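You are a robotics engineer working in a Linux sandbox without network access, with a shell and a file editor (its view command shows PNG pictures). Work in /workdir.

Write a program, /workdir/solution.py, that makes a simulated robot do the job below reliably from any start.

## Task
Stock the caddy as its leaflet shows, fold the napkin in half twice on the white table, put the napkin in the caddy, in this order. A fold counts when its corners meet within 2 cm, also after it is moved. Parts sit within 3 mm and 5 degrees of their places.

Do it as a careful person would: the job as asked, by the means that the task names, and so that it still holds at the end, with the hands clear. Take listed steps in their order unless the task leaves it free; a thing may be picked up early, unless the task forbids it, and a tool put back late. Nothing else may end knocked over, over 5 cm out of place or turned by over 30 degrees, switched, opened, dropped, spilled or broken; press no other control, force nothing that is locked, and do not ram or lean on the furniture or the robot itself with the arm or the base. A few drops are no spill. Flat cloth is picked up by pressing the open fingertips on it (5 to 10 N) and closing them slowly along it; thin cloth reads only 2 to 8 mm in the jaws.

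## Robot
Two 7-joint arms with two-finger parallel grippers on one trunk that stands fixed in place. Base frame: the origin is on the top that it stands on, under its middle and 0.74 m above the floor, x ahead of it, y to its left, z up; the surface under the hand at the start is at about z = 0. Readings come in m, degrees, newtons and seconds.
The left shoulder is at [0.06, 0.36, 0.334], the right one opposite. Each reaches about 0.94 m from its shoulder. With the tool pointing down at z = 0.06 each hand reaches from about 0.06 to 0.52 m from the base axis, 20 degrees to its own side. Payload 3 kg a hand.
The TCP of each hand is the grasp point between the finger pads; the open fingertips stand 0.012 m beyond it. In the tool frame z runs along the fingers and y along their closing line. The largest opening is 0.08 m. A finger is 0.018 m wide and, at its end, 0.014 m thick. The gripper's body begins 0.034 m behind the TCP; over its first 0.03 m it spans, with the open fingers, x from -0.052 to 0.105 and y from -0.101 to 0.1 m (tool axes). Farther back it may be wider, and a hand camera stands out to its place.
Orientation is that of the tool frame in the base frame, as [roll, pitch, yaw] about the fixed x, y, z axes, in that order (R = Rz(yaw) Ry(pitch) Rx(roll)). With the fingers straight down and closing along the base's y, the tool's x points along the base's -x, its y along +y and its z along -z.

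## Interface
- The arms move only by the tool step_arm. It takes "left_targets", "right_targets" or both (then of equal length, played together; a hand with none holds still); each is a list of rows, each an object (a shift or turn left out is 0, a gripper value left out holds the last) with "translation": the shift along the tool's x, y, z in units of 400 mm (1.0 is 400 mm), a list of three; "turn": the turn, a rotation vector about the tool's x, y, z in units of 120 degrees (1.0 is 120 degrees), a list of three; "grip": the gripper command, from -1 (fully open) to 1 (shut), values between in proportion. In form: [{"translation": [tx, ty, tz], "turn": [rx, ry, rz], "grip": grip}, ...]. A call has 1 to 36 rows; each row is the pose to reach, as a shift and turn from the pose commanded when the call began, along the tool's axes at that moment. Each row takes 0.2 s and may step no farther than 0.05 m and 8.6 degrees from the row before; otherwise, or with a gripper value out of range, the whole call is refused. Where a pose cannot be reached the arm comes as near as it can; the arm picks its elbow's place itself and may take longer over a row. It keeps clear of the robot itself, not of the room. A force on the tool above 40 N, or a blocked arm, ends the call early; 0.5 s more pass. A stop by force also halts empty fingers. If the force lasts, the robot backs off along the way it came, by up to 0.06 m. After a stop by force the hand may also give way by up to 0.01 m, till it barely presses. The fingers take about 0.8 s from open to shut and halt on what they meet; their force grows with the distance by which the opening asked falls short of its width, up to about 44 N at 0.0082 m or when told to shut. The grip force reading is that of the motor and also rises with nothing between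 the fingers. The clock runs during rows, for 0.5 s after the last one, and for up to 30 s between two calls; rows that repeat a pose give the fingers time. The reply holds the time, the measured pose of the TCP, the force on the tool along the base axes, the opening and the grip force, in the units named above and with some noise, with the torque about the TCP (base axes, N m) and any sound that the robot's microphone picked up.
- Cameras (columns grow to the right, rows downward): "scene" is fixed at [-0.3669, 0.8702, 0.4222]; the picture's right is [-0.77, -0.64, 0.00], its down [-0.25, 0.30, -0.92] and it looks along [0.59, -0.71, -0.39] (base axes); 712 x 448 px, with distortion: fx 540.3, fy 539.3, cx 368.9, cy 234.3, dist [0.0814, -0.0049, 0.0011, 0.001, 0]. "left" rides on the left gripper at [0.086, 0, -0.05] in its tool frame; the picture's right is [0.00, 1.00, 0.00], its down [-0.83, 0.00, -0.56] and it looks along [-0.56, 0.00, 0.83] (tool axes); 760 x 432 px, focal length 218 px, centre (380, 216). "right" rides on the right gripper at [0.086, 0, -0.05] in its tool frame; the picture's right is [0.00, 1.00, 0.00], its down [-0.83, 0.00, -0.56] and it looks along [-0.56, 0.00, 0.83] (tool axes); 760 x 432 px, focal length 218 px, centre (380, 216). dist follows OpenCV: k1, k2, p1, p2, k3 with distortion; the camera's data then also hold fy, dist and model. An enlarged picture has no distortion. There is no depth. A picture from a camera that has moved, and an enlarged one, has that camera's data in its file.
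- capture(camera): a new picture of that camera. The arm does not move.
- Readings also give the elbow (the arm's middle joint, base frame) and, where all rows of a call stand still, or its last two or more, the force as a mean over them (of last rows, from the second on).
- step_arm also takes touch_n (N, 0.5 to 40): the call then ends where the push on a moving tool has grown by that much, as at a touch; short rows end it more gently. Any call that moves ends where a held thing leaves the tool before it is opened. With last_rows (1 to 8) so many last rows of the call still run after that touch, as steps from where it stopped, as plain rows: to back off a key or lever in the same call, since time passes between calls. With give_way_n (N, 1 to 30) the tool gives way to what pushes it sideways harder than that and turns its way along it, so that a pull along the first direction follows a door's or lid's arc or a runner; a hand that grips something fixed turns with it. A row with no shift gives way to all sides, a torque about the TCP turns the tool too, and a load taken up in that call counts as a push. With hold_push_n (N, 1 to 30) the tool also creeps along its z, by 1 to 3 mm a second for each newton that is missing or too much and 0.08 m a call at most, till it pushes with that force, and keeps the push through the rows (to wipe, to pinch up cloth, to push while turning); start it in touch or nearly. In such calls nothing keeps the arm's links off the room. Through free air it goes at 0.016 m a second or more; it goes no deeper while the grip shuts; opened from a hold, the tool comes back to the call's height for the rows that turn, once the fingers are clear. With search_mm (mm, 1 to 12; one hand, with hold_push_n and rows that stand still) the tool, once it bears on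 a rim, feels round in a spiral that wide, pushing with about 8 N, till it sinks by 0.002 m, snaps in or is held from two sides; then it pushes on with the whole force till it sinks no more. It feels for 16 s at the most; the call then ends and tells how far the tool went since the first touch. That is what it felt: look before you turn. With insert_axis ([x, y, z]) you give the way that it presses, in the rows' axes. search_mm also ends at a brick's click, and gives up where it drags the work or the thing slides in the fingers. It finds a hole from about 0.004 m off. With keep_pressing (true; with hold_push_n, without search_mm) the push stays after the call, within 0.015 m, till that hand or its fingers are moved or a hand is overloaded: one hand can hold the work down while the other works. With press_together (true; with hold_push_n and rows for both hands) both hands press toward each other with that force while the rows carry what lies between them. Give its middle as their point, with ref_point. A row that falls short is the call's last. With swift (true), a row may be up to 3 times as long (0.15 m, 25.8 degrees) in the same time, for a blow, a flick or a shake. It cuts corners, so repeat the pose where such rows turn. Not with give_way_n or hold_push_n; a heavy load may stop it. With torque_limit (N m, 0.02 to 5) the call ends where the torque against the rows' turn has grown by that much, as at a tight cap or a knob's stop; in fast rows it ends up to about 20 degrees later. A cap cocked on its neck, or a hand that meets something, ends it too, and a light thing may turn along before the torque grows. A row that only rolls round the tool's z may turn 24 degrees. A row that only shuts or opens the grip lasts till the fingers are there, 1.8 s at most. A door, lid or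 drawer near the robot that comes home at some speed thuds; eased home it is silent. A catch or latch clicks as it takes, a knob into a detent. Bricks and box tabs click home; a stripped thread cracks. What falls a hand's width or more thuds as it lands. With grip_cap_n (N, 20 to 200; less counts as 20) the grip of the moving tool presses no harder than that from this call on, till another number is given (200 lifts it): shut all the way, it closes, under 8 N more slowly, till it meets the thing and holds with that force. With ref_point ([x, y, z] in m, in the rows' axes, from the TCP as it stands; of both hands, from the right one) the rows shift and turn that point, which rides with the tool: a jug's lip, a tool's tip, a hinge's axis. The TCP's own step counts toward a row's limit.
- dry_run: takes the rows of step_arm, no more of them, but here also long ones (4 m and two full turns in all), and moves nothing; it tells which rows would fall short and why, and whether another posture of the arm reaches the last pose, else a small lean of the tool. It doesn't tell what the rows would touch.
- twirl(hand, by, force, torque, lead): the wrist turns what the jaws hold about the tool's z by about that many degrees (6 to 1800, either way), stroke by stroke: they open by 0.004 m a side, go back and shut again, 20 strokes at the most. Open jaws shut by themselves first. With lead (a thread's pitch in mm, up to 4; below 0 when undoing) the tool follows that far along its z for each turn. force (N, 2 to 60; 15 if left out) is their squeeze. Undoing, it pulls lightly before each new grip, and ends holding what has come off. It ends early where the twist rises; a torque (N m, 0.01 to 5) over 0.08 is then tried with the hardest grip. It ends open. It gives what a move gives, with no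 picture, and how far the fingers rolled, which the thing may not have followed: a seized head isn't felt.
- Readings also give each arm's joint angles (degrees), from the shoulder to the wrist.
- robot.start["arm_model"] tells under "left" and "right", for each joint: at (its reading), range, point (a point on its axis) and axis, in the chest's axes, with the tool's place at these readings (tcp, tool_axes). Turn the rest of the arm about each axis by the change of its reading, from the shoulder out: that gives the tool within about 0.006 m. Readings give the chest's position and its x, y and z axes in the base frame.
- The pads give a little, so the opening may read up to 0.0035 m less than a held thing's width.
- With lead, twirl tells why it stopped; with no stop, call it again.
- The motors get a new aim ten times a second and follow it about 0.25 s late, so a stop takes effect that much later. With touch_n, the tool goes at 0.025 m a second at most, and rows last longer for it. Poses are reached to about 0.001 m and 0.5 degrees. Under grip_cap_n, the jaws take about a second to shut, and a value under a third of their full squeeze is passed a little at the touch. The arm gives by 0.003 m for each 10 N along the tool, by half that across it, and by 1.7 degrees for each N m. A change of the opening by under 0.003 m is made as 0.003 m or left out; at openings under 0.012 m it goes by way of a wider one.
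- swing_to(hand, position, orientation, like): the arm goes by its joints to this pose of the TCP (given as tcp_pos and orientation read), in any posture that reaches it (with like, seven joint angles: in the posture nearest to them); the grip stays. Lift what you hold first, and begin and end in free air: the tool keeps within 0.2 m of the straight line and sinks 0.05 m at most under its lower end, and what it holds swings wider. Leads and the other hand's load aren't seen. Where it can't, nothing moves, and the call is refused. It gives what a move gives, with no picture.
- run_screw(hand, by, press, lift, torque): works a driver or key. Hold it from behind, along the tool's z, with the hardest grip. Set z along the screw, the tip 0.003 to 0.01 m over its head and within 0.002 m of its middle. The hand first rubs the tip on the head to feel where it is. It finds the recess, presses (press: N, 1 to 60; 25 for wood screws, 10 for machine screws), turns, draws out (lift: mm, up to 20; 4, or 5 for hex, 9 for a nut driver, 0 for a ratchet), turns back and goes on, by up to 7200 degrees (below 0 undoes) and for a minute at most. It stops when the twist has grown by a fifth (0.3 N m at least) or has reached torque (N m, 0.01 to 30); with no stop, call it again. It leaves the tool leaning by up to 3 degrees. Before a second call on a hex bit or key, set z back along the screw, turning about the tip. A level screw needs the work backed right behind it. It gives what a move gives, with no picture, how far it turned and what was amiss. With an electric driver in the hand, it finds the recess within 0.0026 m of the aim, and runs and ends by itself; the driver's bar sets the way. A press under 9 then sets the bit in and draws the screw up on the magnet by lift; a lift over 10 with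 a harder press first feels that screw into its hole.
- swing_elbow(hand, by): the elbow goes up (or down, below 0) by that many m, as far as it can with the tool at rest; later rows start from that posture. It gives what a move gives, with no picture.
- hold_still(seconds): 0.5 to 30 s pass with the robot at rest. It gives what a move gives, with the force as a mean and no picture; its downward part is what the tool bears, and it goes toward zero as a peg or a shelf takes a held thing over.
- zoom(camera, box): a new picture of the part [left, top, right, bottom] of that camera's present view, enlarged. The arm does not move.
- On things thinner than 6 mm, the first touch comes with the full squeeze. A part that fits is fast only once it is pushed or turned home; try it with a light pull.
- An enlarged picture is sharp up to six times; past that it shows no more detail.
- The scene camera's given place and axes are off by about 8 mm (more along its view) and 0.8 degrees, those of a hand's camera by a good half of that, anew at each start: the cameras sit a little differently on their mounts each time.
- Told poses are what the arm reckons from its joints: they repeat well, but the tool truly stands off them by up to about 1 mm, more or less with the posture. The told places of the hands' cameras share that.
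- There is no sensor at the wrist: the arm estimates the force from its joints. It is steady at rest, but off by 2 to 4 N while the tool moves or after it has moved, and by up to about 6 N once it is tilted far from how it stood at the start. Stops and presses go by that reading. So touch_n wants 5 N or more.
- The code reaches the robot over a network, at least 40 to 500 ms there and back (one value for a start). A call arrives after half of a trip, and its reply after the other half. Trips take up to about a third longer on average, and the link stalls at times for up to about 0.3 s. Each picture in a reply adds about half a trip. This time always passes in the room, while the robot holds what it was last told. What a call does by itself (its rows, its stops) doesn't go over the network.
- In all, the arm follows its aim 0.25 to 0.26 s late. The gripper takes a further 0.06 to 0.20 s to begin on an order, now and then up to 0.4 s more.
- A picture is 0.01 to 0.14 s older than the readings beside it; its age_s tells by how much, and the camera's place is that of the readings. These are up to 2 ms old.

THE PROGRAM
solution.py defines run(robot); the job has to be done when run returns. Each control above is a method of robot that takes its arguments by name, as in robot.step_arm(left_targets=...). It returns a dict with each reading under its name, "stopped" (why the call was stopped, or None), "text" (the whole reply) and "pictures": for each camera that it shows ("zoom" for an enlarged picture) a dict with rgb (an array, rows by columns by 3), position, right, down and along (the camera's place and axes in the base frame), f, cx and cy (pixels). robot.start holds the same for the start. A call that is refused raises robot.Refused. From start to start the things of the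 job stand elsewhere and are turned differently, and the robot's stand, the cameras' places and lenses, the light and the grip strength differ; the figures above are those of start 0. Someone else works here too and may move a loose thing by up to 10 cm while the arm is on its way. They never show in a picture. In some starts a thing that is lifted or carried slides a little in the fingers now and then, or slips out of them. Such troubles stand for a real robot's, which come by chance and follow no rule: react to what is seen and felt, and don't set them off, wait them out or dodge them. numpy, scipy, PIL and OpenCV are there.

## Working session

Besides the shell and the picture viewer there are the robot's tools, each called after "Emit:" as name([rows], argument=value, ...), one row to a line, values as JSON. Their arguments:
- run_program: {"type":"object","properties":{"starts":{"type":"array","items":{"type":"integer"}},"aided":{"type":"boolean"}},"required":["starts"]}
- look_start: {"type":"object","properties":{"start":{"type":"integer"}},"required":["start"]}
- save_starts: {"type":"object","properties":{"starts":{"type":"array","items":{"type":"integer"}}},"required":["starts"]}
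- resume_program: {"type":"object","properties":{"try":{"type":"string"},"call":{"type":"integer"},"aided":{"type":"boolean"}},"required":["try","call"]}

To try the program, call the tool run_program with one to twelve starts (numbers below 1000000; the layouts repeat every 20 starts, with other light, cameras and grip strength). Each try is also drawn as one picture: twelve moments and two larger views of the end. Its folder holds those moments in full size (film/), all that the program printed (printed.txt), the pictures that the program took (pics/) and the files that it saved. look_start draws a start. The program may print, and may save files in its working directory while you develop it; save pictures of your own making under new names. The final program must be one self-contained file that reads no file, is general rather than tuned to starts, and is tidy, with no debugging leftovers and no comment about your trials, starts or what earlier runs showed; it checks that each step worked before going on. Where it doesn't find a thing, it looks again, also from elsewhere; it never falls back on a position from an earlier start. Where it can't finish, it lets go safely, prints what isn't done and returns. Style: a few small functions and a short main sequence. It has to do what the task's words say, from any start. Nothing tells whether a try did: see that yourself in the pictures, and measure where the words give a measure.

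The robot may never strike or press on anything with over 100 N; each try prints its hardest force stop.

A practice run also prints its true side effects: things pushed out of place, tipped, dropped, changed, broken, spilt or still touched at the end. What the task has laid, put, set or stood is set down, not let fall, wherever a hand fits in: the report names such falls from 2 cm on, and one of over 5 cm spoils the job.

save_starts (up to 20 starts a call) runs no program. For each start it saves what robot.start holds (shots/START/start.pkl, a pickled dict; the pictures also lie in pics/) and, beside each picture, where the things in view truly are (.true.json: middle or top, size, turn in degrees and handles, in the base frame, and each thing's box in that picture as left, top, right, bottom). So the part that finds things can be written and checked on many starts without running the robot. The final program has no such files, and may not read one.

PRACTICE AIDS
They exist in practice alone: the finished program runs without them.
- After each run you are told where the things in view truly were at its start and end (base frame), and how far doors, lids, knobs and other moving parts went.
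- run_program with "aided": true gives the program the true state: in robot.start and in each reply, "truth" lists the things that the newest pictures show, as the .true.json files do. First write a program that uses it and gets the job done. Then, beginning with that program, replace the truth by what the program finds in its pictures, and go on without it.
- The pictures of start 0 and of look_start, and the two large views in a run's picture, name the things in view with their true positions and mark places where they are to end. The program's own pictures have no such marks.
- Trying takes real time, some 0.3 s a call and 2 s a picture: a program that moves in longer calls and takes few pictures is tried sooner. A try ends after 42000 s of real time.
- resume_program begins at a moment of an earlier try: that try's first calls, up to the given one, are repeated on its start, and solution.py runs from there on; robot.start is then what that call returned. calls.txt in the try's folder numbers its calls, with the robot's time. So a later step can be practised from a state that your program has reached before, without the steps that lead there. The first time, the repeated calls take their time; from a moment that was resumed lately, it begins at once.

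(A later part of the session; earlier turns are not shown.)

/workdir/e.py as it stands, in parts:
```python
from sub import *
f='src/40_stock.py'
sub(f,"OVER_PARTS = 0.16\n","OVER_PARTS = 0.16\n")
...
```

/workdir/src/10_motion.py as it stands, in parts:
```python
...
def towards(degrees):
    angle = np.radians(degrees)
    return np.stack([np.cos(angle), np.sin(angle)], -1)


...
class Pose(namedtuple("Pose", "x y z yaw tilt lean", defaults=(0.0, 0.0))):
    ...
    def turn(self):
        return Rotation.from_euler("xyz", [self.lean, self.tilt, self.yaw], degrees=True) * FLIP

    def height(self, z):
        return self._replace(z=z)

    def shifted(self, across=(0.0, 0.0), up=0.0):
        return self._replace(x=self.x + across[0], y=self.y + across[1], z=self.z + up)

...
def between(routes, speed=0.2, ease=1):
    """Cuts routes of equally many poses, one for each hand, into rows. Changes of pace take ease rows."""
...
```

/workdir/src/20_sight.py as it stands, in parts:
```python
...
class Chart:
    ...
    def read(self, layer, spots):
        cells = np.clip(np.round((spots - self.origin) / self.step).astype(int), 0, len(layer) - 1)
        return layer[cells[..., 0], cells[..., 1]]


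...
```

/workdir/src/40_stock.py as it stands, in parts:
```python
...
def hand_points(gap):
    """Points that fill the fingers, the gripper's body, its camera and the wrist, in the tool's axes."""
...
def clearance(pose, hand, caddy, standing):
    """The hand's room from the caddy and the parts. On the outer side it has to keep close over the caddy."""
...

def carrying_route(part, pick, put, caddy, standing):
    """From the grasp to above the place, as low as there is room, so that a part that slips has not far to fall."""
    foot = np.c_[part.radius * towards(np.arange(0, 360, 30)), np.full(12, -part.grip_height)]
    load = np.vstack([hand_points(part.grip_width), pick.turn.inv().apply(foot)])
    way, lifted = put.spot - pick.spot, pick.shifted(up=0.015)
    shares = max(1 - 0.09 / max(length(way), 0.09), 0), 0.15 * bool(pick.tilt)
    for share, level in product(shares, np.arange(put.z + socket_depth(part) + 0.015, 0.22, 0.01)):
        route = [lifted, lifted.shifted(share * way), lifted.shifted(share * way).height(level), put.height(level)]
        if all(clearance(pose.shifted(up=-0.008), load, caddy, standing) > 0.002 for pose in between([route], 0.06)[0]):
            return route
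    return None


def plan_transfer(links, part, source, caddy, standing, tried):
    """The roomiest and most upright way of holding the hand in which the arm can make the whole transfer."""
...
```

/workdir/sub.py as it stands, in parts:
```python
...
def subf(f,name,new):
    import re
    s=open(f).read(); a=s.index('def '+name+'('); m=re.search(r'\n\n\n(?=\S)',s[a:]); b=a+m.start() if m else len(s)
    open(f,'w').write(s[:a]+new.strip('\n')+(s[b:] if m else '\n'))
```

```bash
cd /workdir && cat src/20_sight.py src/30_parts.py src/35_partsight.py src/50_clothsight.py
```

```text
# ---------------------------------------------------------------- sight

EYE = np.array([0.086, 0.0, -0.05])
EYE_AXES = np.array([[0.0, 1.0, 0.0], [-0.827, 0.0, -0.562], [-0.562, 0.0, 0.827]])
FOCAL, FRAME = 218, np.array([760, 432])


class View:
    """A hand camera's picture. The mount is the camera's shift and turn from its told pose, in its own axes."""

    def __init__(self, picture, mount):
        self.rgb = np.asarray(picture["rgb"], np.float32)
        self.white = np.median(self.rgb[self.rgb[..., 2] >= np.percentile(self.rgb[..., 2], 85)], 0)
        self.told = np.array(picture["position"]), np.array([picture[key] for key in ("right", "down", "along")])
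        self.focal, self.centre = picture["f"], np.array([picture["cx"], picture["cy"]])
        self.remount(mount)

    def remount(self, mount):
        place, axes = self.told
        self.place = place + mount[:3] @ axes
        self.axes = Rotation.from_rotvec(mount[3:]).as_matrix() @ axes

    def pixels(self, points):
        seen = (points - self.place) @ self.axes.T
        return seen[..., :2] / np.maximum(seen[..., 2:], 1e-3) * self.focal + self.centre

    def spots(self, pixels, z):
        """Where the rays through these pixels meet a level plane."""
        rays = (pixels - self.centre) / self.focal @ self.axes[:2] + self.axes[2]
        return self.place[:2] + rays[..., :2] * ((z - self.place[2]) / rays[..., 2])[..., None]


class Chart:
    """A level plane of a view redrawn from straight above, rows along x and columns along y."""

    def __init__(self, view, middle, reach, z, step=0.001):
        self.origin, self.step = np.asarray(middle) - reach, step
        count = int(2 * reach / step) + 1
        self.grid = self.origin + step * np.dstack(np.indices((count, count)))
        pixels = view.pixels(np.dstack([self.grid, np.full((count, count), z)]))
        self.rgb = cv2.remap(view.rgb, pixels.astype(np.float32), None, cv2.INTER_LINEAR)
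        self.logs = np.log((cv2.GaussianBlur(self.rgb, (0, 0), 1) + 6) / (view.white + 6))

    @property
    def shades(self):
        """Red over green, green over blue and brightness, as logarithms that are zero for white."""
        return np.dstack([-np.diff(self.logs), self.logs[..., 1]])

    def outline(self, mask):
        contours, _ = cv2.findContours(mask.astype(np.uint8), cv2.RETR_EXTERNAL, cv2.CHAIN_APPROX_NONE)
        return self.origin + self.step * max(contours, key=cv2.contourArea)[:, 0, ::-1]

    def read(self, layer, spots):
        cells = np.clip(np.round((spots - self.origin) / self.step).astype(int), 0, len(layer) - 1)
        return layer[cells[..., 0], cells[..., 1]]


def disc(radius):
    return cv2.getStructuringElement(cv2.MORPH_ELLIPSE, (2 * radius + 1,) * 2)


def opened(mask, radius):
    return cv2.morphologyEx(mask.astype(np.uint8), cv2.MORPH_OPEN, disc(radius))


def closed(mask, radius):
    return cv2.morphologyEx(mask.astype(np.uint8), cv2.MORPH_CLOSE, disc(radius))


def look(arms, middle, reach, z):
    """The right hand's picture of a level disc, enlarged as far as that allows."""
    pose = arms.pose("right")
    rim = np.array([at(middle + reach * way, z) for way in towards(np.arange(0, 360, 15))])
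    seen = (pose.turn.inv().apply(rim - pose.place) - EYE) @ EYE_AXES.T
    pixels = np.clip(seen[:, :2] / np.maximum(seen[:, 2:], 0.01) * FOCAL + FRAME / 2, 0, FRAME).round()
    reply = arms.call("zoom", camera="right", box=[int(edge) for edge in (*pixels.min(0), *pixels.max(0))])
    return View(reply["pictures"]["zoom"], arms.mount)


# ---------------------------------------------------------------- the caddy and its parts

CADDY_SIZE, CADDY_TOP = np.array([0.304, 0.24]), 0.022
TRAY_SIZE, TRAY_MIDDLE, TRAY_FLOOR = np.array([0.228, 0.228]), np.array([-0.029, 0.0]), 0.006
HOLES = np.array([(0.12, 0.0864), (0.12, 0.0288), (0.12, -0.0288), (0.12, -0.0864)])

# A mark is what a thing is known by: level circles at a height above its foot, and the shade at their centre.
Mark = namedtuple("Mark", "height radii shade")
HOLE_MARKS = [Mark(0.016, (radius, radius + 0.0016), None) for radius in (0.0182, 0.0182, 0.0202, 0.0232)]
WHITE, GREY, BLACK = (0, 0, -0.4), (0.22, 0.5, -1.6), (0.15, 0.15, -2.2)
RED, AMBER, YELLOW = (1.08, 0.7, -1.8), (0.61, 1.45, -1.8), (0.29, 1.6, -0.9)

# In the leaflet's order. The seat is the height of the foot once the part is in its place.
Part = namedtuple("Part", "name radius height grip_height grip_width hole seat mark")
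PARTS = [
    Part("salt shaker", 0.0175, 0.068, 0.046, 0.035, 0, TRAY_FLOOR, Mark(0.068, (0.0115, 0.0132), WHITE)),
    Part("pepper shaker", 0.0175, 0.068, 0.046, 0.035, 1, TRAY_FLOOR, Mark(0.068, (0.0115, 0.0132), GREY)),
    Part("sauce bottle", 0.0195, 0.115, 0.106, 0.017, 2, TRAY_FLOOR, Mark(0.115, (0.007, 0.0085), RED)),
    Part("honey pot", 0.0225, 0.05, 0.048, 0.045, 3, TRAY_FLOOR, Mark(0.05, (0.0185, 0.0227), AMBER)),
    Part("honey pot lid", 0.0225, 0.029, 0.028, 0.016, 3, 0.05, Mark(0.01, (0.0227,), YELLOW)),
    Part("salt cap", 0.017, 0.015, 0.016, 0.034, 0, 0.064, Mark(0.0135, (0.017,), WHITE)),
    Part("pepper cap", 0.017, 0.015, 0.016, 0.034, 1, 0.064, Mark(0.0135, (0.017,), WHITE)),
    Part("sauce cap", 0.012, 0.018, 0.016, 0.024, 2, 0.106, Mark(0.018, (0.0115,), BLACK)),
]


class Caddy(namedtuple("Caddy", "x y angle")):
    """Its own first axis points from the tray to the row of holes."""

    @property
    def axes(self):
        return towards(np.array([self.angle, self.angle + 90]))

    @property
    def corners(self):
        return self.spot(np.array([(1, 1), (1, -1), (-1, -1), (-1, 1)]) * CADDY_SIZE / 2)

    def spot(self, own=(0.0, 0.0)):
        return self[:2] + np.asarray(own) @ self.axes

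    def beyond(self, spots, size=CADDY_SIZE, middle=(0.0, 0.0)):
        return (np.abs((spots - self.spot(middle)) @ self.axes.T) - size / 2).max(-1)

    def seat(self, part):
        return at(self.spot(HOLES[part.hole]), part.seat)

    def uppermost(self, hole, placed):
        """The mark and the foot of whatever shows on top at a hole."""
        stack = [(part.mark, self.seat(part)) for part in placed if part.hole == hole]
        return stack[-1] if stack else (HOLE_MARKS[hole], at(self.spot(HOLES[hole]), TRAY_FLOOR))


def ring_scores(chart, radii):
    """For each cell, how much of the circles round it shows as an edge; 1 is all of them."""
    slopes = np.gradient(chart.logs, axis=0) + 1j * np.gradient(chart.logs, axis=1)
    edges = (slopes ** 2).sum(-1)
    edges /= cv2.dilate(np.abs(edges), disc(2)) + 4e-4
    reach = int(max(radii) / chart.step) + 3
    around = np.arange(-reach, reach + 1)[:, None] + 1j * np.arange(-reach, reach + 1)
    weights = sum(np.exp(-(np.abs(around) - radius / chart.step) ** 2 / 0.8) for radius in radii)
    kernel = weights / weights.sum() * np.exp(2j * np.angle(around))
    return cv2.filter2D(edges.real, -1, kernel.real) + cv2.filter2D(edges.imag, -1, kernel.imag)


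def pinpoint(view, mark, foot, reach):
    """The exact foot of a thing that stands within reach of the given one, and how clearly it shows."""
    chart = Chart(view, foot[:2], reach + max(mark.radii) + 0.003, foot[2] + mark.height, 0.0004)
    scores = ring_scores(chart, mark.radii) * (length(chart.grid - foot[:2]) < reach)
    peak = chart.grid[np.unravel_index(scores.argmax(), scores.shape)]
    weights = np.maximum(scores - 0.8 * scores.max(), 1e-9) * (length(chart.grid - peak) < 0.001)
    return at(np.average(chart.grid.reshape(-1, 2), 0, weights.ravel()), foot[2]), scores.max()


def search(views, mark, foot, reach, taken):
    """The rough foot of a thing that at least two views agree on, away from the spots already taken."""
    layers = []
    for view in views:
        chart = Chart(view, foot[:2], reach + 0.03, foot[2] + mark.height)
        likeness = np.exp(-length((cv2.blur(chart.shades, (7, 7)) - mark.shade) / (0.3, 0.6, 1.2)) ** 2)
        layers.append(cv2.dilate(ring_scores(chart, mark.radii) * likeness, disc(8)))
    scores = cv2.blur(np.sort(layers, 0)[-3:-1].mean(0), (7, 7)) * (length(chart.grid - foot[:2]) < reach)
    for other in taken:
        scores[length(chart.grid - other[:2]) < 0.026] = 0
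    print('     search %.2f'%scores.max(),end='') #DEBUG
    best = chart.grid[np.unravel_index(scores.argmax(), scores.shape)]
    print('/%.2f'%scores[length(chart.grid-best)>0.026].max(),end='') #DEBUG
    return at(best, foot[2]) if scores.max() > 0.11 else None


def rough_caddy(view):
    """The wooden rectangle of the right size, turned so that its holes lie on the side away from the robot."""
    chart = Chart(view, view.place[:2], 0.45, CADDY_TOP, 0.0015)
    wood = closed(opened((chart.shades[..., :2] > (0.15, 0.3)).all(-1), 2), 3)
    patches, count = ndimage.label(opened(ndimage.binary_fill_holes(wood), 18))
    for patch in range(1, count + 1):
        middle, size, angle = cv2.minAreaRect(np.float32(chart.outline(patches == patch)))
        if np.abs(sorted(size, reverse=True) - CADDY_SIZE).max() < 0.03:
            holes = cv2.dilate(ring_scores(chart, (0.0185, 0.0205, 0.0235)), disc(8))
            ways = [Caddy(*middle, wrapped(angle + 90 * (size[0] < size[1]) + turn)) for turn in (0, 180)]
            return max(ways, key=lambda caddy: chart.read(holes, caddy.spot(HOLES)).sum())
    return None


def align(views, marks, feet, mount):
    """Finds how the camera sits on its mount and where the things stand, so that all views agree."""
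    heights = feet[:, 2] + [mark.height for mark in marks]
    for reach in (0.015, 0.004):
        found = [[pinpoint(view, mark, foot, reach) for mark, foot in zip(marks, feet)] for view in views]
        pixels = [view.pixels(np.c_[[foot[:2] for foot, _ in row], heights]) for view, row in zip(views, found)]
        weights = np.clip(np.array([[score for _, score in row] for row in found]) / 0.2 - 1, 0.01, 1)[..., None]

        def misses(guess):
            spots = guess[6:].reshape(-1, 2)
            for view in views:
                view.remount(guess[:6])
            seen = np.array([view.spots(row, heights) for view, row in zip(views, pixels)])
            row_length = length(spots[0] - spots[3]) - length(HOLES[0] - HOLES[3])
            return np.r_[(weights * (seen - spots)).ravel(), row_length, 0.05 * guess[:6]]

        guess = least_squares(misses, np.r_[mount, feet[:, :2].ravel()], loss="soft_l1", f_scale=0.0003).x
        misses(guess)
        mount, feet = guess[:6], np.c_[guess[6:].reshape(-1, 2), feet[:, 2]]
    return mount, feet


def find_caddy(arms):
    for y in (-0.42, -0.2, -0.5):
        arms.move("right", Pose(0.46, y, 0.3, 0, 30))
        caddy = rough_caddy(View(arms.call("capture", camera="right")["pictures"]["right"], arms.mount))
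        if caddy:
            return caddy
    raise Trouble("the caddy is not in sight")


def survey(arms, placed, loose):
    """Turns the wrist above the caddy and gives the caddy's pose and the feet of the loose parts."""
    caddy = find_caddy(arms)
    spot, views = caddy.spot((0.015, 0)), []
    for height, reach, turns in ((0.21, 0.19, (120, 30, -60, -150)), (0.26, 0.3, (-110, -20, 70, 150))):
        for turn in turns:
            arms.move("right", Pose(*spot, height, arms.links["right"].middle_yaw(spot) + turn))
            views.append(look(arms, caddy.spot(), reach, CADDY_TOP))
        marks, feet = map(list, zip(*(caddy.uppermost(hole, placed) for hole in range(4))))
        for part in loose:
            foot = search(views, part.mark, at(caddy.spot(), TRAY_FLOOR), reach + 0.03, feet)
            if foot is None and part == PARTS[len(placed)]:
                foot = search(views, part.mark, caddy.seat(part), 0.012, [])
            if foot is None:
                break
            marks.append(part.mark)
            feet.append(foot if caddy.beyond(foot[:2]) < 0 else at(foot, 0))
        else:
            arms.mount, feet = align(views, marks, np.array(feet), arms.mount)
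            caddy = Caddy(*feet[:4, :2].mean(0), heading(feet[0] - feet[3]) - 90)
            return Caddy(*caddy.spot(-HOLES.mean(0)), caddy.angle), dict(zip(loose, feet[4:]))
    raise Trouble(f"the {part.name} is nowhere to be seen standing")


# ---------------------------------------------------------------- seeing the napkin

CLOTH, CHECKS = 0.33, 0.029
Edge = namedtuple("Edge", "spot inward merit")


class Napkin:
    """The checked cloth as it lies in a chart. Its outline runs anticlockwise."""

    def __init__(self, chart, within=True, faintest=0.09):
        red, yellow, _ = np.moveaxis(chart.shades, 2, 0)
        self.chart, dye = chart, within * (red - 0.6 * np.maximum(yellow, 0))
        patches, count = ndimage.label(closed(opened(dye > faintest, 1), 10))
        checks = ndimage.sum_labels(dye > 0.5, patches, np.arange(count + 1))
        if checks[1:].max(initial=0) < 1000:
            raise Trouble("the napkin is not in sight")
        self.mask = ndimage.binary_fill_holes(patches == 1 + checks[1:].argmax())
        self.outline = chart.outline(self.mask)
        self.spots, self.shade = chart.grid[self.mask], chart.logs[self.mask][:, 1]
        self.area, self.middle = len(self.spots) * chart.step ** 2, self.spots.mean(0)
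        self.heaped = self.area < 0.53 * CLOTH ** 2

    def nearest(self, spots):
        return self.outline[length(self.outline - spots[..., None, :]).argmin(-1)]

    def weave(self, spot, bearing):
        """How clearly the checks near a spot run along and across the bearing, as they do along a hem."""
        near = length(self.spots - spot) < 0.045
        spots, shade = self.spots[near][::3], self.shade[near][::3]
        bearings = bearing + np.arange(-9, 10, 3)
        waves = [np.exp(2j * np.pi / CHECKS * spots @ towards(bearings + side).T) for side in (0, 90)]
        return np.abs((shade - shade.mean()) @ waves).min(0).max() / (len(shade) * shade.std())

    def tips(self):
        """The outline's sharp points. The merit is high at the cloth's own corners."""
        around = towards(np.arange(0, 360, 5)) * np.array([0.02, 0.028, 0.036])[:, None, None]
        covered = self.chart.read(self.mask, self.outline[:, None, None] + around)
        angles = 360 * covered.mean((1, 2))
        tips = []
        for index in np.argsort(angles)[:np.sum(angles < 150)]:
            spot, inward = self.outline[index], heading(around[covered[index]].sum(0))
            if all(length(spot - tip.spot) > 0.03 for tip in tips):
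                tips.append(Edge(spot, inward, self.weave(spot, inward + 45) - abs(angles[index] - 88) / 150))
        return tips

    def edges(self):
        """Spots all along the outline. The merit is high at hems and low at folds."""
        chords = np.roll(self.outline, -30, 0) - np.roll(self.outline, 30, 0)
        return [Edge(spot, heading(chord) + 90, self.weave(spot, heading(chord)))
                for spot, chord in zip(self.outline[::8], chords[::8])]

    def sides(self):
        """Both ends of each straight stretch of the outline, the longest first."""
        ends = cv2.approxPolyDP(np.float32(self.outline), 0.025, True)[:, 0].astype(float)
        return sorted(zip(ends, np.roll(ends, -1, 0)), key=lambda side: -length(side[1] - side[0]))

    def overhang(self, corner, bearing):
        """Above zero where the checks show that a strip's upper ply sits askew, its hem shifted along the bearing."""
        along, inward = towards(bearing + np.array([0, 90])) @ (self.spots - corner).T
        waves = [(self.shade[band] - self.shade[band].mean())
                 @ np.exp(2j * np.pi / CHECKS * (along[band] - along[band].mean()))
                 for band in (np.abs(inward - 0.029) < 0.021, np.abs(inward - 0.12) < 0.021)]
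        return np.angle(waves[0] / waves[1])

    def bears(self, grasp):
        """Whether both fingertips would stand on cloth."""
        pads = np.array(list(product((-0.007, 0.007), (-0.029, -0.02, 0.02, 0.029))))
        return self.chart.read(self.mask, grasp.spot + pads @ towards(grasp.yaw + np.array([0, 90]))).all()

    def frame(self, bearing):
        """The corners where four lines along its edges meet, anticlockwise from the near right one."""
        middle, size, angle = cv2.minAreaRect(np.float32(self.outline))
        shares = (self.outline - middle) @ towards(np.array([angle, angle + 90])).T / size
        sectors = angle + heading(shares.T)
        lines = []
        for outward in wrapped(angle, bearing, 90) + np.array([180, 270, 0, 90]):
            edge = np.float32(1000 * self.outline[np.abs(wrapped(sectors - outward)) < 40])
            way, through = cv2.fitLine(edge, cv2.DIST_HUBER, 0, 0, 0).reshape(2, 2) / 1000
            lines.append(np.cross(at(through, 1), at(way, 0)))
        corners = np.cross(lines, np.roll(lines, -1, 0))
        return corners[:, :2] / corners[:, 2:]
```

```bash
cd /workdir && cat t21.py t20.py exp/e25.py exp/dev.py exp/cl.py; wc exp/mounts.py; cat sub.py
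```

```text
from an import *
caddy=Caddy(0.357,-0.52,0.)
F=[(0.402,-0.447),(0.402,-0.52),(0.402,-0.593),(0.328,-0.56),(0.328,-0.48),(0.254,-0.447),(0.254,-0.52),(0.254,-0.593)]
feet={p:at(f,TRAY_FLOOR) for p,f in zip(PARTS,F)}
for i,p in enumerate(PARTS):
    t=time.time(); standing={o:feet[o] for o in PARTS[i+1:]}|{o:caddy.seat(o) for o in PARTS[:i]}
    pick,route,put=plan_transfer(LK['right'],p,feet[p],caddy,standing,[])
    print(p.name,np.round(pick,3).tolist(),[np.round(r[:3],3).tolist() for r in route[1:]],np.round(put,3).tolist(),round(time.time()-t,1))
    m=caddy.spot((0.05,0.02)); h=put._replace(x=m[0],y=m[1],z=.19); j=LK['right'].easy_posture(h); print('   hub',j.round(),LK['right'].follows(j,between([[h,put.height(.19),put.shifted(up=.075),*way_to(pick,put),pick,*route,put]])[0],0))
from an import *
def hem_grasps(hand, napkin, tip):
    edges = [edge for edge in napkin.edges() if 0.028 < length(edge.spot - tip.spot) < 0.065]
    return edge_grasps(hand, edges, lambda edge: edge.merit - 4 * length(edge.spot - tip.spot))
def next_corner(arms, napkin):
    held = arms.pose("left").spot
    tips = [tip for tip in napkin.tips() if tip.merit > 0.05 and 0.18 < length(tip.spot - held) < 0.325 and heading(tip.spot - held) > -35]
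    return first_workable(arms, "right", napkin, [g for tip in sorted(tips, key=lambda tip: -heading(tip.spot - held)) for g in hem_grasps("right", napkin, tip)]),tips
ims=[]
for s,j,k,pf,now,c in states('094'):
    a=Fake(now)
    if a.gap('left')<0.01 and length(a.pose('left').spot-ANCHOR)<0.01:
        n=napk(s,pf); g,tips=next_corner(a,n); dl=length(c[:,:2]-ANCHOR); A=dl.argmin()
        why=''
        if g is None and tips:
            gs=[eased(a,'right',g) for t in tips for g in hem_grasps('right',n,t) if n.bears(g)]
            why=[(round(g.tilt),round(g.yaw),round(1000*cdist(*[p.place+p.turn.apply(OPEN_HAND) for p in (a.pose('left'),g)]).min()),round(1000*length(np.linspace(LK['right'].shoulder,g.spot)-ANCHOR).min()),round(1000*length(g.spot-ANCHOR))) for g in gs[:4]]
        B=None if g is None else length(c[:,:2]-g.spot).argmin()
        print(s,j,'A',A,int(1000*dl[A]),'Lyaw',round(a.pose('left').yaw),'area %.2f'%(n.area/CLOTH**2),None if g is None else (B,int(1000*length(c[B,:2]-g.spot)),round(g.yaw),round(g.tilt),int(1000*length(g.spot-ANCHOR))),why,'HEM' if hem_holds(Fake(now|{'left_finger_gap':.08}),n) else '')
        ims.append(pic(n,c,f'{s}/{j}',[g],True))
save(ims[int(sys.argv[1]):][:56])
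def close(a,q,k):
    KIND[0]=k; look(a,q.mean(0),0.13,0); gaps(corners(a),k); KIND[0]='spread'
def main(a):
    global CAP
    CAP=1100
    a.swing('left',ASIDE['left'])
    caddy=stock_caddy(a); a.move('right',a.pose('right').height(0.22),gap=WIDEST); print('MOUNT',a.mount.round(5).tolist(),caddy)
    for _ in range(8):
      try:
        KIND[0]='spread'; fold_first(a,spread(a)); KIND[0]='fold1'
        place_strip(a,*lying(a,*STRIP))
        fold_second(a,lying(a,*STRIP)[1]); KIND[0]='fold2'
        q=lying(a,*SQUARE)[1]; close(a,q,'close2')
        slide(a,q.mean(0),LAUNCH,wrapped(LAUNCH_BEARING-crosswise(q))); stand_back(a)
        KIND[0]='survey'; caddy=survey(a,PARTS,[])[0]; print('CADDY',caddy,a.mount.round(5).tolist()); KIND[0]='fold3'
        stow(a,lying(a,*SQUARE,LAUNCH_BEARING-90)[1],caddy); KIND[0]='tray'
        n=see_tray(a,caddy); gaps(corners(a),'TRAY'); q=shape(n,*SQUARE,caddy.angle); print('TIME',a.now['time_s'],None if q is None else caddy.beyond(q,TRAY_SIZE,TRAY_MIDDLE))
        KIND[0]='fetch'; fetch(a,caddy)
      except Trouble:
        if a.pose('right').y<-0.35 and a.pose('right').z<0.2: a.grip(['right'],[0.04]); a.move('right',a.pose('right').height(0.25))
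_see=see_napkin
def see_napkin(a):
    n=_see(a); print("   A%.2f"%(n.area/CLOTH**2))
    if KIND[0]!='spread': cz(a,KIND[0]); gaps(corners(a))
    return n

import time, pickle
from itertools import combinations
np.set_printoptions(precision=4, suppress=True, linewidth=200)
LOG=[]
_call=Arms.call
STD=('time_s','left_','right_','chest','left j','right j')
def _dbg(self,name,**kw):
    if self.now['time_s']>CAP: raise RuntimeError('cap')
    r=_call(self,name,**kw)
    LOG.append((name,kw,{k:v for k,v in self.now.items() if k not in('pictures','arm_model')}))
    if name in('step_arm','hold_still','swing_to','swing_elbow') and VERB:
        hs=[h for h in SIDE if h+'_targets' in kw or kw.get('hand')==h] or SIDE
        extra=' | '.join(l for l in r['text'].split('\n') if not l.startswith(STD))
        opt={k:v for k,v in kw.items() if 'targets' not in k and k not in('position','orientation','like','hand','insert_axis')}
        print(f"#{len(LOG)} t={r['time_s']}",*[f"{h[0]} {self.pose(h).place} {np.round(self.pose(h)[3:]).astype(int)} F{r[h+'_ft_force']} g{self.gap(h)}/{r[h+'_grasp_force']}" for h in hs],opt or '',extra[:170])
    return r
Arms.call=_dbg
VERB=False
Trouble.__init__=lambda s,m:(print('TROUBLE',m),Exception.__init__(s,m))[1]
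CAP=200
def dump():
    pickle.dump(LOG,open('log.pkl','wb'))
def truth(arms,name):
    return [t for t in arms.now.get('truth',[]) if t['name']==name]
def run(robot):
    t=time.time()
    try: main(Arms(robot))
    except Exception as e:
        import traceback; print('EXC',repr(e),[(f.name,f.lineno) for f in traceback.extract_tb(e.__traceback__)])
    finally:
        dump(); print('real',time.time()-t, time.strftime('%H:%M:%S')); print('.\n'*3+' '*2500)
KEYS= [(0.5487, -0.1106, 0.3148), (0.5551, -0.0698, 0.2702), (0.5526, -0.0891, 0.3403), (0.5119, -0.0772, 0.2455), (0.6273, -0.0347, 0.3399), (0.5533, -0.0859, 0.2898), (0.4854, -0.0008, 0.3099), (0.5508, -0.1007, 0.2924), (0.5492, -0.1087, 0.2578), (0.5919, -0.1164, 0.2392), (0.5491, -0.1075, 0.2732), (0.5564, -0.0925, 0.2858), (0.4851, -0.0014, 0.3195), (0.5563, -0.06, 0.2754), (0.567, -0.0413, 0.3465), (0.4853, -0.0061, 0.2427), (0.523, -0.022, 0.3162), (0.5816, -0.1031, 0.344), (0.5497, -0.1054, 0.3307), (0.55, -0.1029, 0.328)]
def which(a):
    d=np.linalg.norm(np.array(KEYS)-a.pose('left').place,axis=1)
    return int(d.argmin()) if d.min()<0.002 else None
META=[]
def note(a,kind,part=None):
    META.append((len(LOG),kind,part,a.now.get('truth'))); pickle.dump(META,open('meta.pkl','wb'))

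def P(*v): return np.array(v,float)
def nap(a):
    t=truth(a,'napkin')
    if t:
        c=np.array(t[0]['own_corners'])
        print('   napkin',t[0]['own_corners'],t[0]['lies_open'],t[0]['top_z'])
        return c

def P(*v): return np.array(v,float)
def vu(p): return np.round(1000*(np.array(p)[...,:2]-BENCH)@BENCH_AXES.T).astype(int).tolist()
def nap(a,tag=''):
    t=truth(a,'napkin')
    if t:
        c=np.array(t[0]['own_corners'])
        print('   T',tag,vu(c),'z',np.round(c[:,2]*1000).astype(int),'open',t[0]['lies_open'],'top',t[0]['top_z'])
        return c
def gaps(c,tag=''):
    if c is not None: print('   GAPS',tag,{f'{i}{j}':int(1000*length(c[i]-c[j])) for i,j in combinations(range(4),2) if length(c[i]-c[j])<0.12})
_look=look
KIND=['survey']
def look(a,*x):
    v=_look(a,*x); note(a,KIND[0])
    if KIND[0]!='survey': nap(a,KIND[0])
    return v
def shot(a,tag,cam='right',box=None):
    a.call('zoom',camera=cam,box=box) if box else a.call('capture',camera=cam)
    note(a,tag); return nap(a,tag)
def corners(a):
    t=truth(a,'napkin'); return np.array(t[0]['own_corners']) if t else None
def draglay(a,h,d,drop,run,z1=0.02):
    p=a.pose(h)
    return [p.height(drop+0.03).shifted(-0.02*d),p.height(drop+0.03).shifted((run-drop-0.05)*d),p.height(drop-0.02).shifted((run-drop+0.02)*d),p.height(0.035).shifted((run-0.025)*d),p.height(z1).shifted(run*d)]
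def begin(a):
    s=which(a); a.mount=np.array(MOUNTS[s]); a.swing('left',ASIDE['left']); return s

def cz(a,tag):
    t=truth(a,'napkin')
    if t: c=np.array(t[0]['own_corners']); print('  ',tag,str(vu(c)).replace(', ',','),np.round(1000*c[:,2]).astype(int),t[0]['top_z'])
   6  133 1272 exp/mounts.py
def sub(f,a,b):
    s=open(f).read(); assert s.count(a)==1,(f,a,s.count(a)); open(f,'w').write(s.replace(a,b))
def subf(f,name,new):
    import re
    s=open(f).read(); a=s.index('def '+name+'('); m=re.search(r'\n\n\n(?=\S)',s[a:]); b=a+m.start() if m else len(s)
    open(f,'w').write(s[:a]+new.strip('\n')+(s[b:] if m else '\n'))
```

```bash
cd /workdir && cat an.py off.py | head -80; python3 t21.py
```

```text
from sq import *
import sys,os
class Fake(Arms):
    def __init__(s,now):
        s.now=now; s.links=LK; s.failed_spots=[]; s.mount=np.zeros(6)
def states(run):
    """all cloth looks: (start, index, napkin, readings, true corners)"""
    f=f'view/states_{run}.pkl'
    if not os.path.exists(f):
        out=[]
        for d in sorted(glob.glob(f'runs/{run}_*')):
            if not os.path.exists(d+'/meta.pkl'): continue
            L=pickle.load(open(d+'/log.pkl','rb')); M=pickle.load(open(d+'/meta.pkl','rb')); s=int(d.split('start')[1])
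            for j,(m,(k,p,pf,tr)) in enumerate([x for x in zip(M,metas(d)) if x[1][0]!='survey']):
                t=[t for t in tr or [] if t['name']=='napkin']
                now={a:b for a,b in L[m[0]-1][2].items() if a!='truth'}
                out.append((s,j,k,pf,now,np.array(t[0]['own_corners']) if t else None))
        pickle.dump(out,open(f,'wb'))
    return pickle.load(open(f,'rb'))
def napk(s,pf): return Napkin(Chart(View(loadpic(pf),np.array(MOUNTS.get(s,[0]*6),float)),BENCH,0.3,0.002))
def pic(n,c,label,gs=(),tips=False,size=240,crop=None):
    im=np.ascontiguousarray(n.chart.rgb.astype(np.uint8))
    for g in gs: drawg(im,n.chart,g,(0,200,0))
    if tips:
        for t in n.tips(): cv2.putText(im,'%.2f'%t.merit,px(n.chart,t.spot+0.02*towards(t.inward+180)),0,0.45,(0,0,0),1)
    if c is not None:
        for i,q in enumerate(c): cv2.circle(im,px(n.chart,q),3,(0,0,255),-1); cv2.putText(im,str(i),px(n.chart,q),0,0.55,(0,0,255),2)
    cv2.putText(im,label,(3,im.shape[0]-8),0,0.6,(0,90,0),2)
    return cv2.resize(im,(size,size),interpolation=cv2.INTER_AREA)
def save(ims,n=8):
    ims=list(ims)
    while len(ims)%n: ims.append(ims[0]*0+255)
    cv2.imwrite('view/m.jpg',np.vstack([np.hstack(ims[i:i+n]) for i in range(0,len(ims),n)])[...,::-1])
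if __name__=='__main__':
    ims=[]
    for s,j,k,pf,now,c in states(sys.argv[1]):
        a=Fake(now)
        if a.gap('left')<0.01 and length(a.pose('left').spot-ANCHOR)<0.01:
            n=napk(s,pf); ims.append(pic(n,c,f'{s}/{j}',[next_corner(a,n)],True))
    print(len(ims)); lo=int(sys.argv[2]); save(ims[lo:lo+56])
import glob,pickle,json,sys,time
for f in sorted(glob.glob('src/[0-8]*.py')): exec(compile(open(f).read(),f,'exec'))
np.set_printoptions(precision=2,suppress=True,linewidth=200)
START=pickle.load(open('shots/0/start.pkl','rb'))
LK={h:Linkage(h,START) for h in SIDE}
def loadpic(f):
    from PIL import Image
    p={k:(np.array(v) if isinstance(v,list) else v) for k,v in json.load(open(f[:-4]+'.json')).items()}
    p['rgb']=np.array(Image.open(f).convert('RGB'));return p
def metas(d):
    fs={int(f.split('/')[-1].split('_')[0]):f for f in glob.glob(d+'/pics/*.png')}
    L=pickle.load(open(d+'/log.pkl','rb')); pics=[i+1 for i,l in enumerate(L) if l[0] in('zoom','capture')]
    fs=dict(zip(pics,[fs[k] for k in sorted(fs) if k][-len(pics):]))
    return [(kind,part,fs[n],tr) for n,kind,part,tr in pickle.load(open(d+'/meta.pkl','rb'))]
exec(open('exp/mounts.py').read())
def vu(p): return np.round(1000*(np.array(p)[...,:2]-BENCH)@BENCH_AXES.T).astype(int).tolist()

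# parse MOUNT lines of newer runs
import re
for _f in glob.glob('runs/*/printed.txt'):
    _m=re.search(r'MOUNT (\[.*?\])',open(_f).read()); _s=int(_f.split('start')[1].split('/')[0])
    if _m and _s>=20: MOUNTS[_s]=eval(_m.group(1))
salt shaker [0.402, -0.447, 0.052, -30.0, 0.0, 0.0] [[0.402, -0.447, 0.067], [0.402, -0.447, 0.083], [0.477, -0.434, 0.083]] [0.477, -0.434, 0.052, -30.0, 0.0, 0.0] 0.3
   hub [-22. -15.  -0. 160.  -0.  36.   8.] True
pepper shaker [0.402, -0.52, 0.052, -120.0, 0.0, 0.0] [[0.402, -0.52, 0.067], [0.402, -0.52, 0.083], [0.477, -0.491, 0.083]] [0.477, -0.491, 0.052, -120.0, 0.0, 0.0] 0.3
   hub [-22. -15.  -0. 160.  -0.  36.  98.] True
sauce bottle [0.402, -0.593, 0.112, -60.0, 0.0, 0.0] [[0.402, -0.593, 0.127], [0.402, -0.593, 0.143], [0.477, -0.549, 0.143]] [0.477, -0.549, 0.112, -60.0, 0.0, 0.0] 0.3
   hub [-22. -15.  -0. 160.  -0.  36.  38.] True
honey pot [0.328, -0.56, 0.054, -65.0, 0.0, 0.0] [[0.328, -0.56, 0.069], [0.328, -0.56, 0.105], [0.477, -0.606, 0.105]] [0.477, -0.606, 0.054, -65.0, 0.0, 0.0] 0.3
   hub [-22. -15.  -0. 160.  -0.  36.  43.] True
honey pot lid [0.328, -0.48, 0.034, -90.0, 5.0, 0.0] [[0.35, -0.499, 0.049], [0.35, -0.499, 0.109], [0.477, -0.606, 0.109]] [0.477, -0.606, 0.078, -90.0, 5.0, 0.0] 0.8
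   hub [-23. -15.  -0. 158.   7.  38.  61.] True
salt cap [0.254, -0.447, 0.022, -45.0, 25.0, 0.0] [[0.287, -0.445, 0.037], [0.287, -0.445, 0.105], [0.477, -0.434, 0.105]] [0.477, -0.434, 0.08, -45.0, 25.0, 0.0] 8.6
   hub [-26.  -3.  -0. 143.   9.  64.  14.] True
pepper cap [0.254, -0.52, 0.022, 40.0, 25.0, 0.0] [[0.287, -0.516, 0.037], [0.287, -0.516, 0.115], [0.477, -0.491, 0.115]] [0.477, -0.491, 0.08, 40.0, 25.0, 0.0] 4.8
   hub [-14.  -8.   0. 150. -24.  56. -37.] True
sauce cap [0.254, -0.593, 0.022, -90.0, 5.0, 0.0] [[0.287, -0.586, 0.037], [0.287, -0.586, 0.152], [0.477, -0.549, 0.152]] [0.477, -0.549, 0.122, -90.0, 5.0, 0.0] 0.9
   hub [-23. -15.  -0. 158.   7.  38.  61.] True
```

```bash
cd /workdir && python3 - <<'E'
from sub import *
f='src/40_stock.py'
subf(f,'carrying_route','''
def carrying_route(part, pick, put, caddy, standing):
    """From the grasp to above the place, as low as there is room, so that a part that slips has not far to fall."""
    foot = np.c_[part.radius * towards(np.arange(0, 360, 30)), np.full(12, -part.grip_height)]
    load = np.vstack([hand_points(part.grip_width), pick.turn.inv().apply(foot)])
    route = [pick.shifted(up=0.015)]
    for pose in between([[pick, put]], 0.08)[0]:
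        level = next((z for z in np.arange(route[-1].z, 0.22, 0.01)
                      if clearance(pose.height(z - 0.008), load, caddy, standing) > 0.002), None)
        if level is None:
            return None
        route[-1:] = [route[-1].height(level), pose.height(level)]
    return [pick.shifted(up=0.015), *route]
''')
E
python3 - <<'E'
import re
s=open('/workdir/t21.py').read()
s=s.replace("[np.round(r[:3],3).tolist() for r in route[1:]]","[(round(1000*r.x),round(1000*r.z)) for r in route[1:]]")
open('/workdir/t21.py','w').write(s)
E
python3 t21.py
```

```text
salt shaker [0.402, -0.447, 0.052, -30.0, 0.0, 0.0] [(402, 67), (417, 87), (432, 87), (447, 87), (462, 87), (477, 87)] [0.477, -0.434, 0.052, -30.0, 0.0, 0.0] 0.2
   hub [-22. -15.  -0. 160.  -0.  36.   8.] True
pepper shaker [0.402, -0.52, 0.052, -120.0, 0.0, 0.0] [(402, 67), (415, 87), (427, 87), (440, 87), (452, 87), (464, 87), (477, 87)] [0.477, -0.491, 0.052, -120.0, 0.0, 0.0] 0.2
   hub [-22. -15.  -0. 160.  -0.  36.  98.] True
sauce bottle [0.402, -0.593, 0.112, -60.0, 0.0, 0.0] [(402, 127), (415, 147), (427, 147), (440, 147), (452, 147), (464, 147), (477, 147)] [0.477, -0.549, 0.112, -60.0, 0.0, 0.0] 0.2
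   hub [-22. -15.  -0. 160.  -0.  36.  38.] True
honey pot [0.328, -0.56, 0.054, -65.0, 0.0, 0.0] [(328, 69), (343, 69), (358, 99), (373, 99), (388, 99), (402, 99), (417, 99), (432, 99), (447, 99), (462, 99), (477, 99)] [0.477, -0.606, 0.054, -65.0, 0.0, 0.0] 0.3
   hub [-22. -15.  -0. 160.  -0.  36.  43.] True
honey pot lid [0.328, -0.48, 0.034, -90.0, 5.0, 0.0] [(328, 49), (339, 49), (351, 69), (362, 109), (374, 109), (385, 109), (397, 109), (408, 109), (420, 109), (431, 109), (443, 109), (454, 109), (466, 109), (477, 109)] [0.477, -0.606, 0.078, -90.0, 5.0, 0.0] 0.4
   hub [-23. -15.  -0. 158.   7.  38.  61.] True
salt cap [0.254, -0.447, 0.022, -45.0, 25.0, 0.0] [(254, 37), (269, 37), (284, 37), (299, 37), (313, 37), (328, 37), (343, 37), (358, 37), (373, 57), (388, 67), (403, 67), (418, 77), (432, 107), (447, 107), (462, 107), (477, 107)] [0.477, -0.434, 0.08, -45.0, 25.0, 0.0] 2.2
   hub [-26.  -3.  -0. 143.   9.  64.  14.] True
pepper cap [0.254, -0.52, 0.022, 40.0, 25.0, 0.0] [(254, 37), (269, 37), (284, 37), (299, 37), (313, 37), (328, 37), (343, 87), (358, 117), (373, 117), (388, 117), (403, 117), (418, 117), (432, 117), (447, 117), (462, 117), (477, 117)] [0.477, -0.491, 0.08, 40.0, 25.0, 0.0] 1.3
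   hub [-14.  -8.   0. 150. -24.  56. -37.] True
sauce cap [0.254, -0.593, 0.022, -90.0, 5.0, 0.0] [(254, 37), (268, 37), (282, 37), (296, 37), (310, 37), (324, 37), (338, 67), (352, 97), (366, 97), (379, 97), (393, 97), (407, 97), (421, 117), (435, 147), (449, 157), (463, 157), (477, 157)] [0.477, -0.549, 0.122, -90.0, 5.0, 0.0] 0.5
   hub [-23. -15.  -0. 158.   7.  38.  61.] True
```

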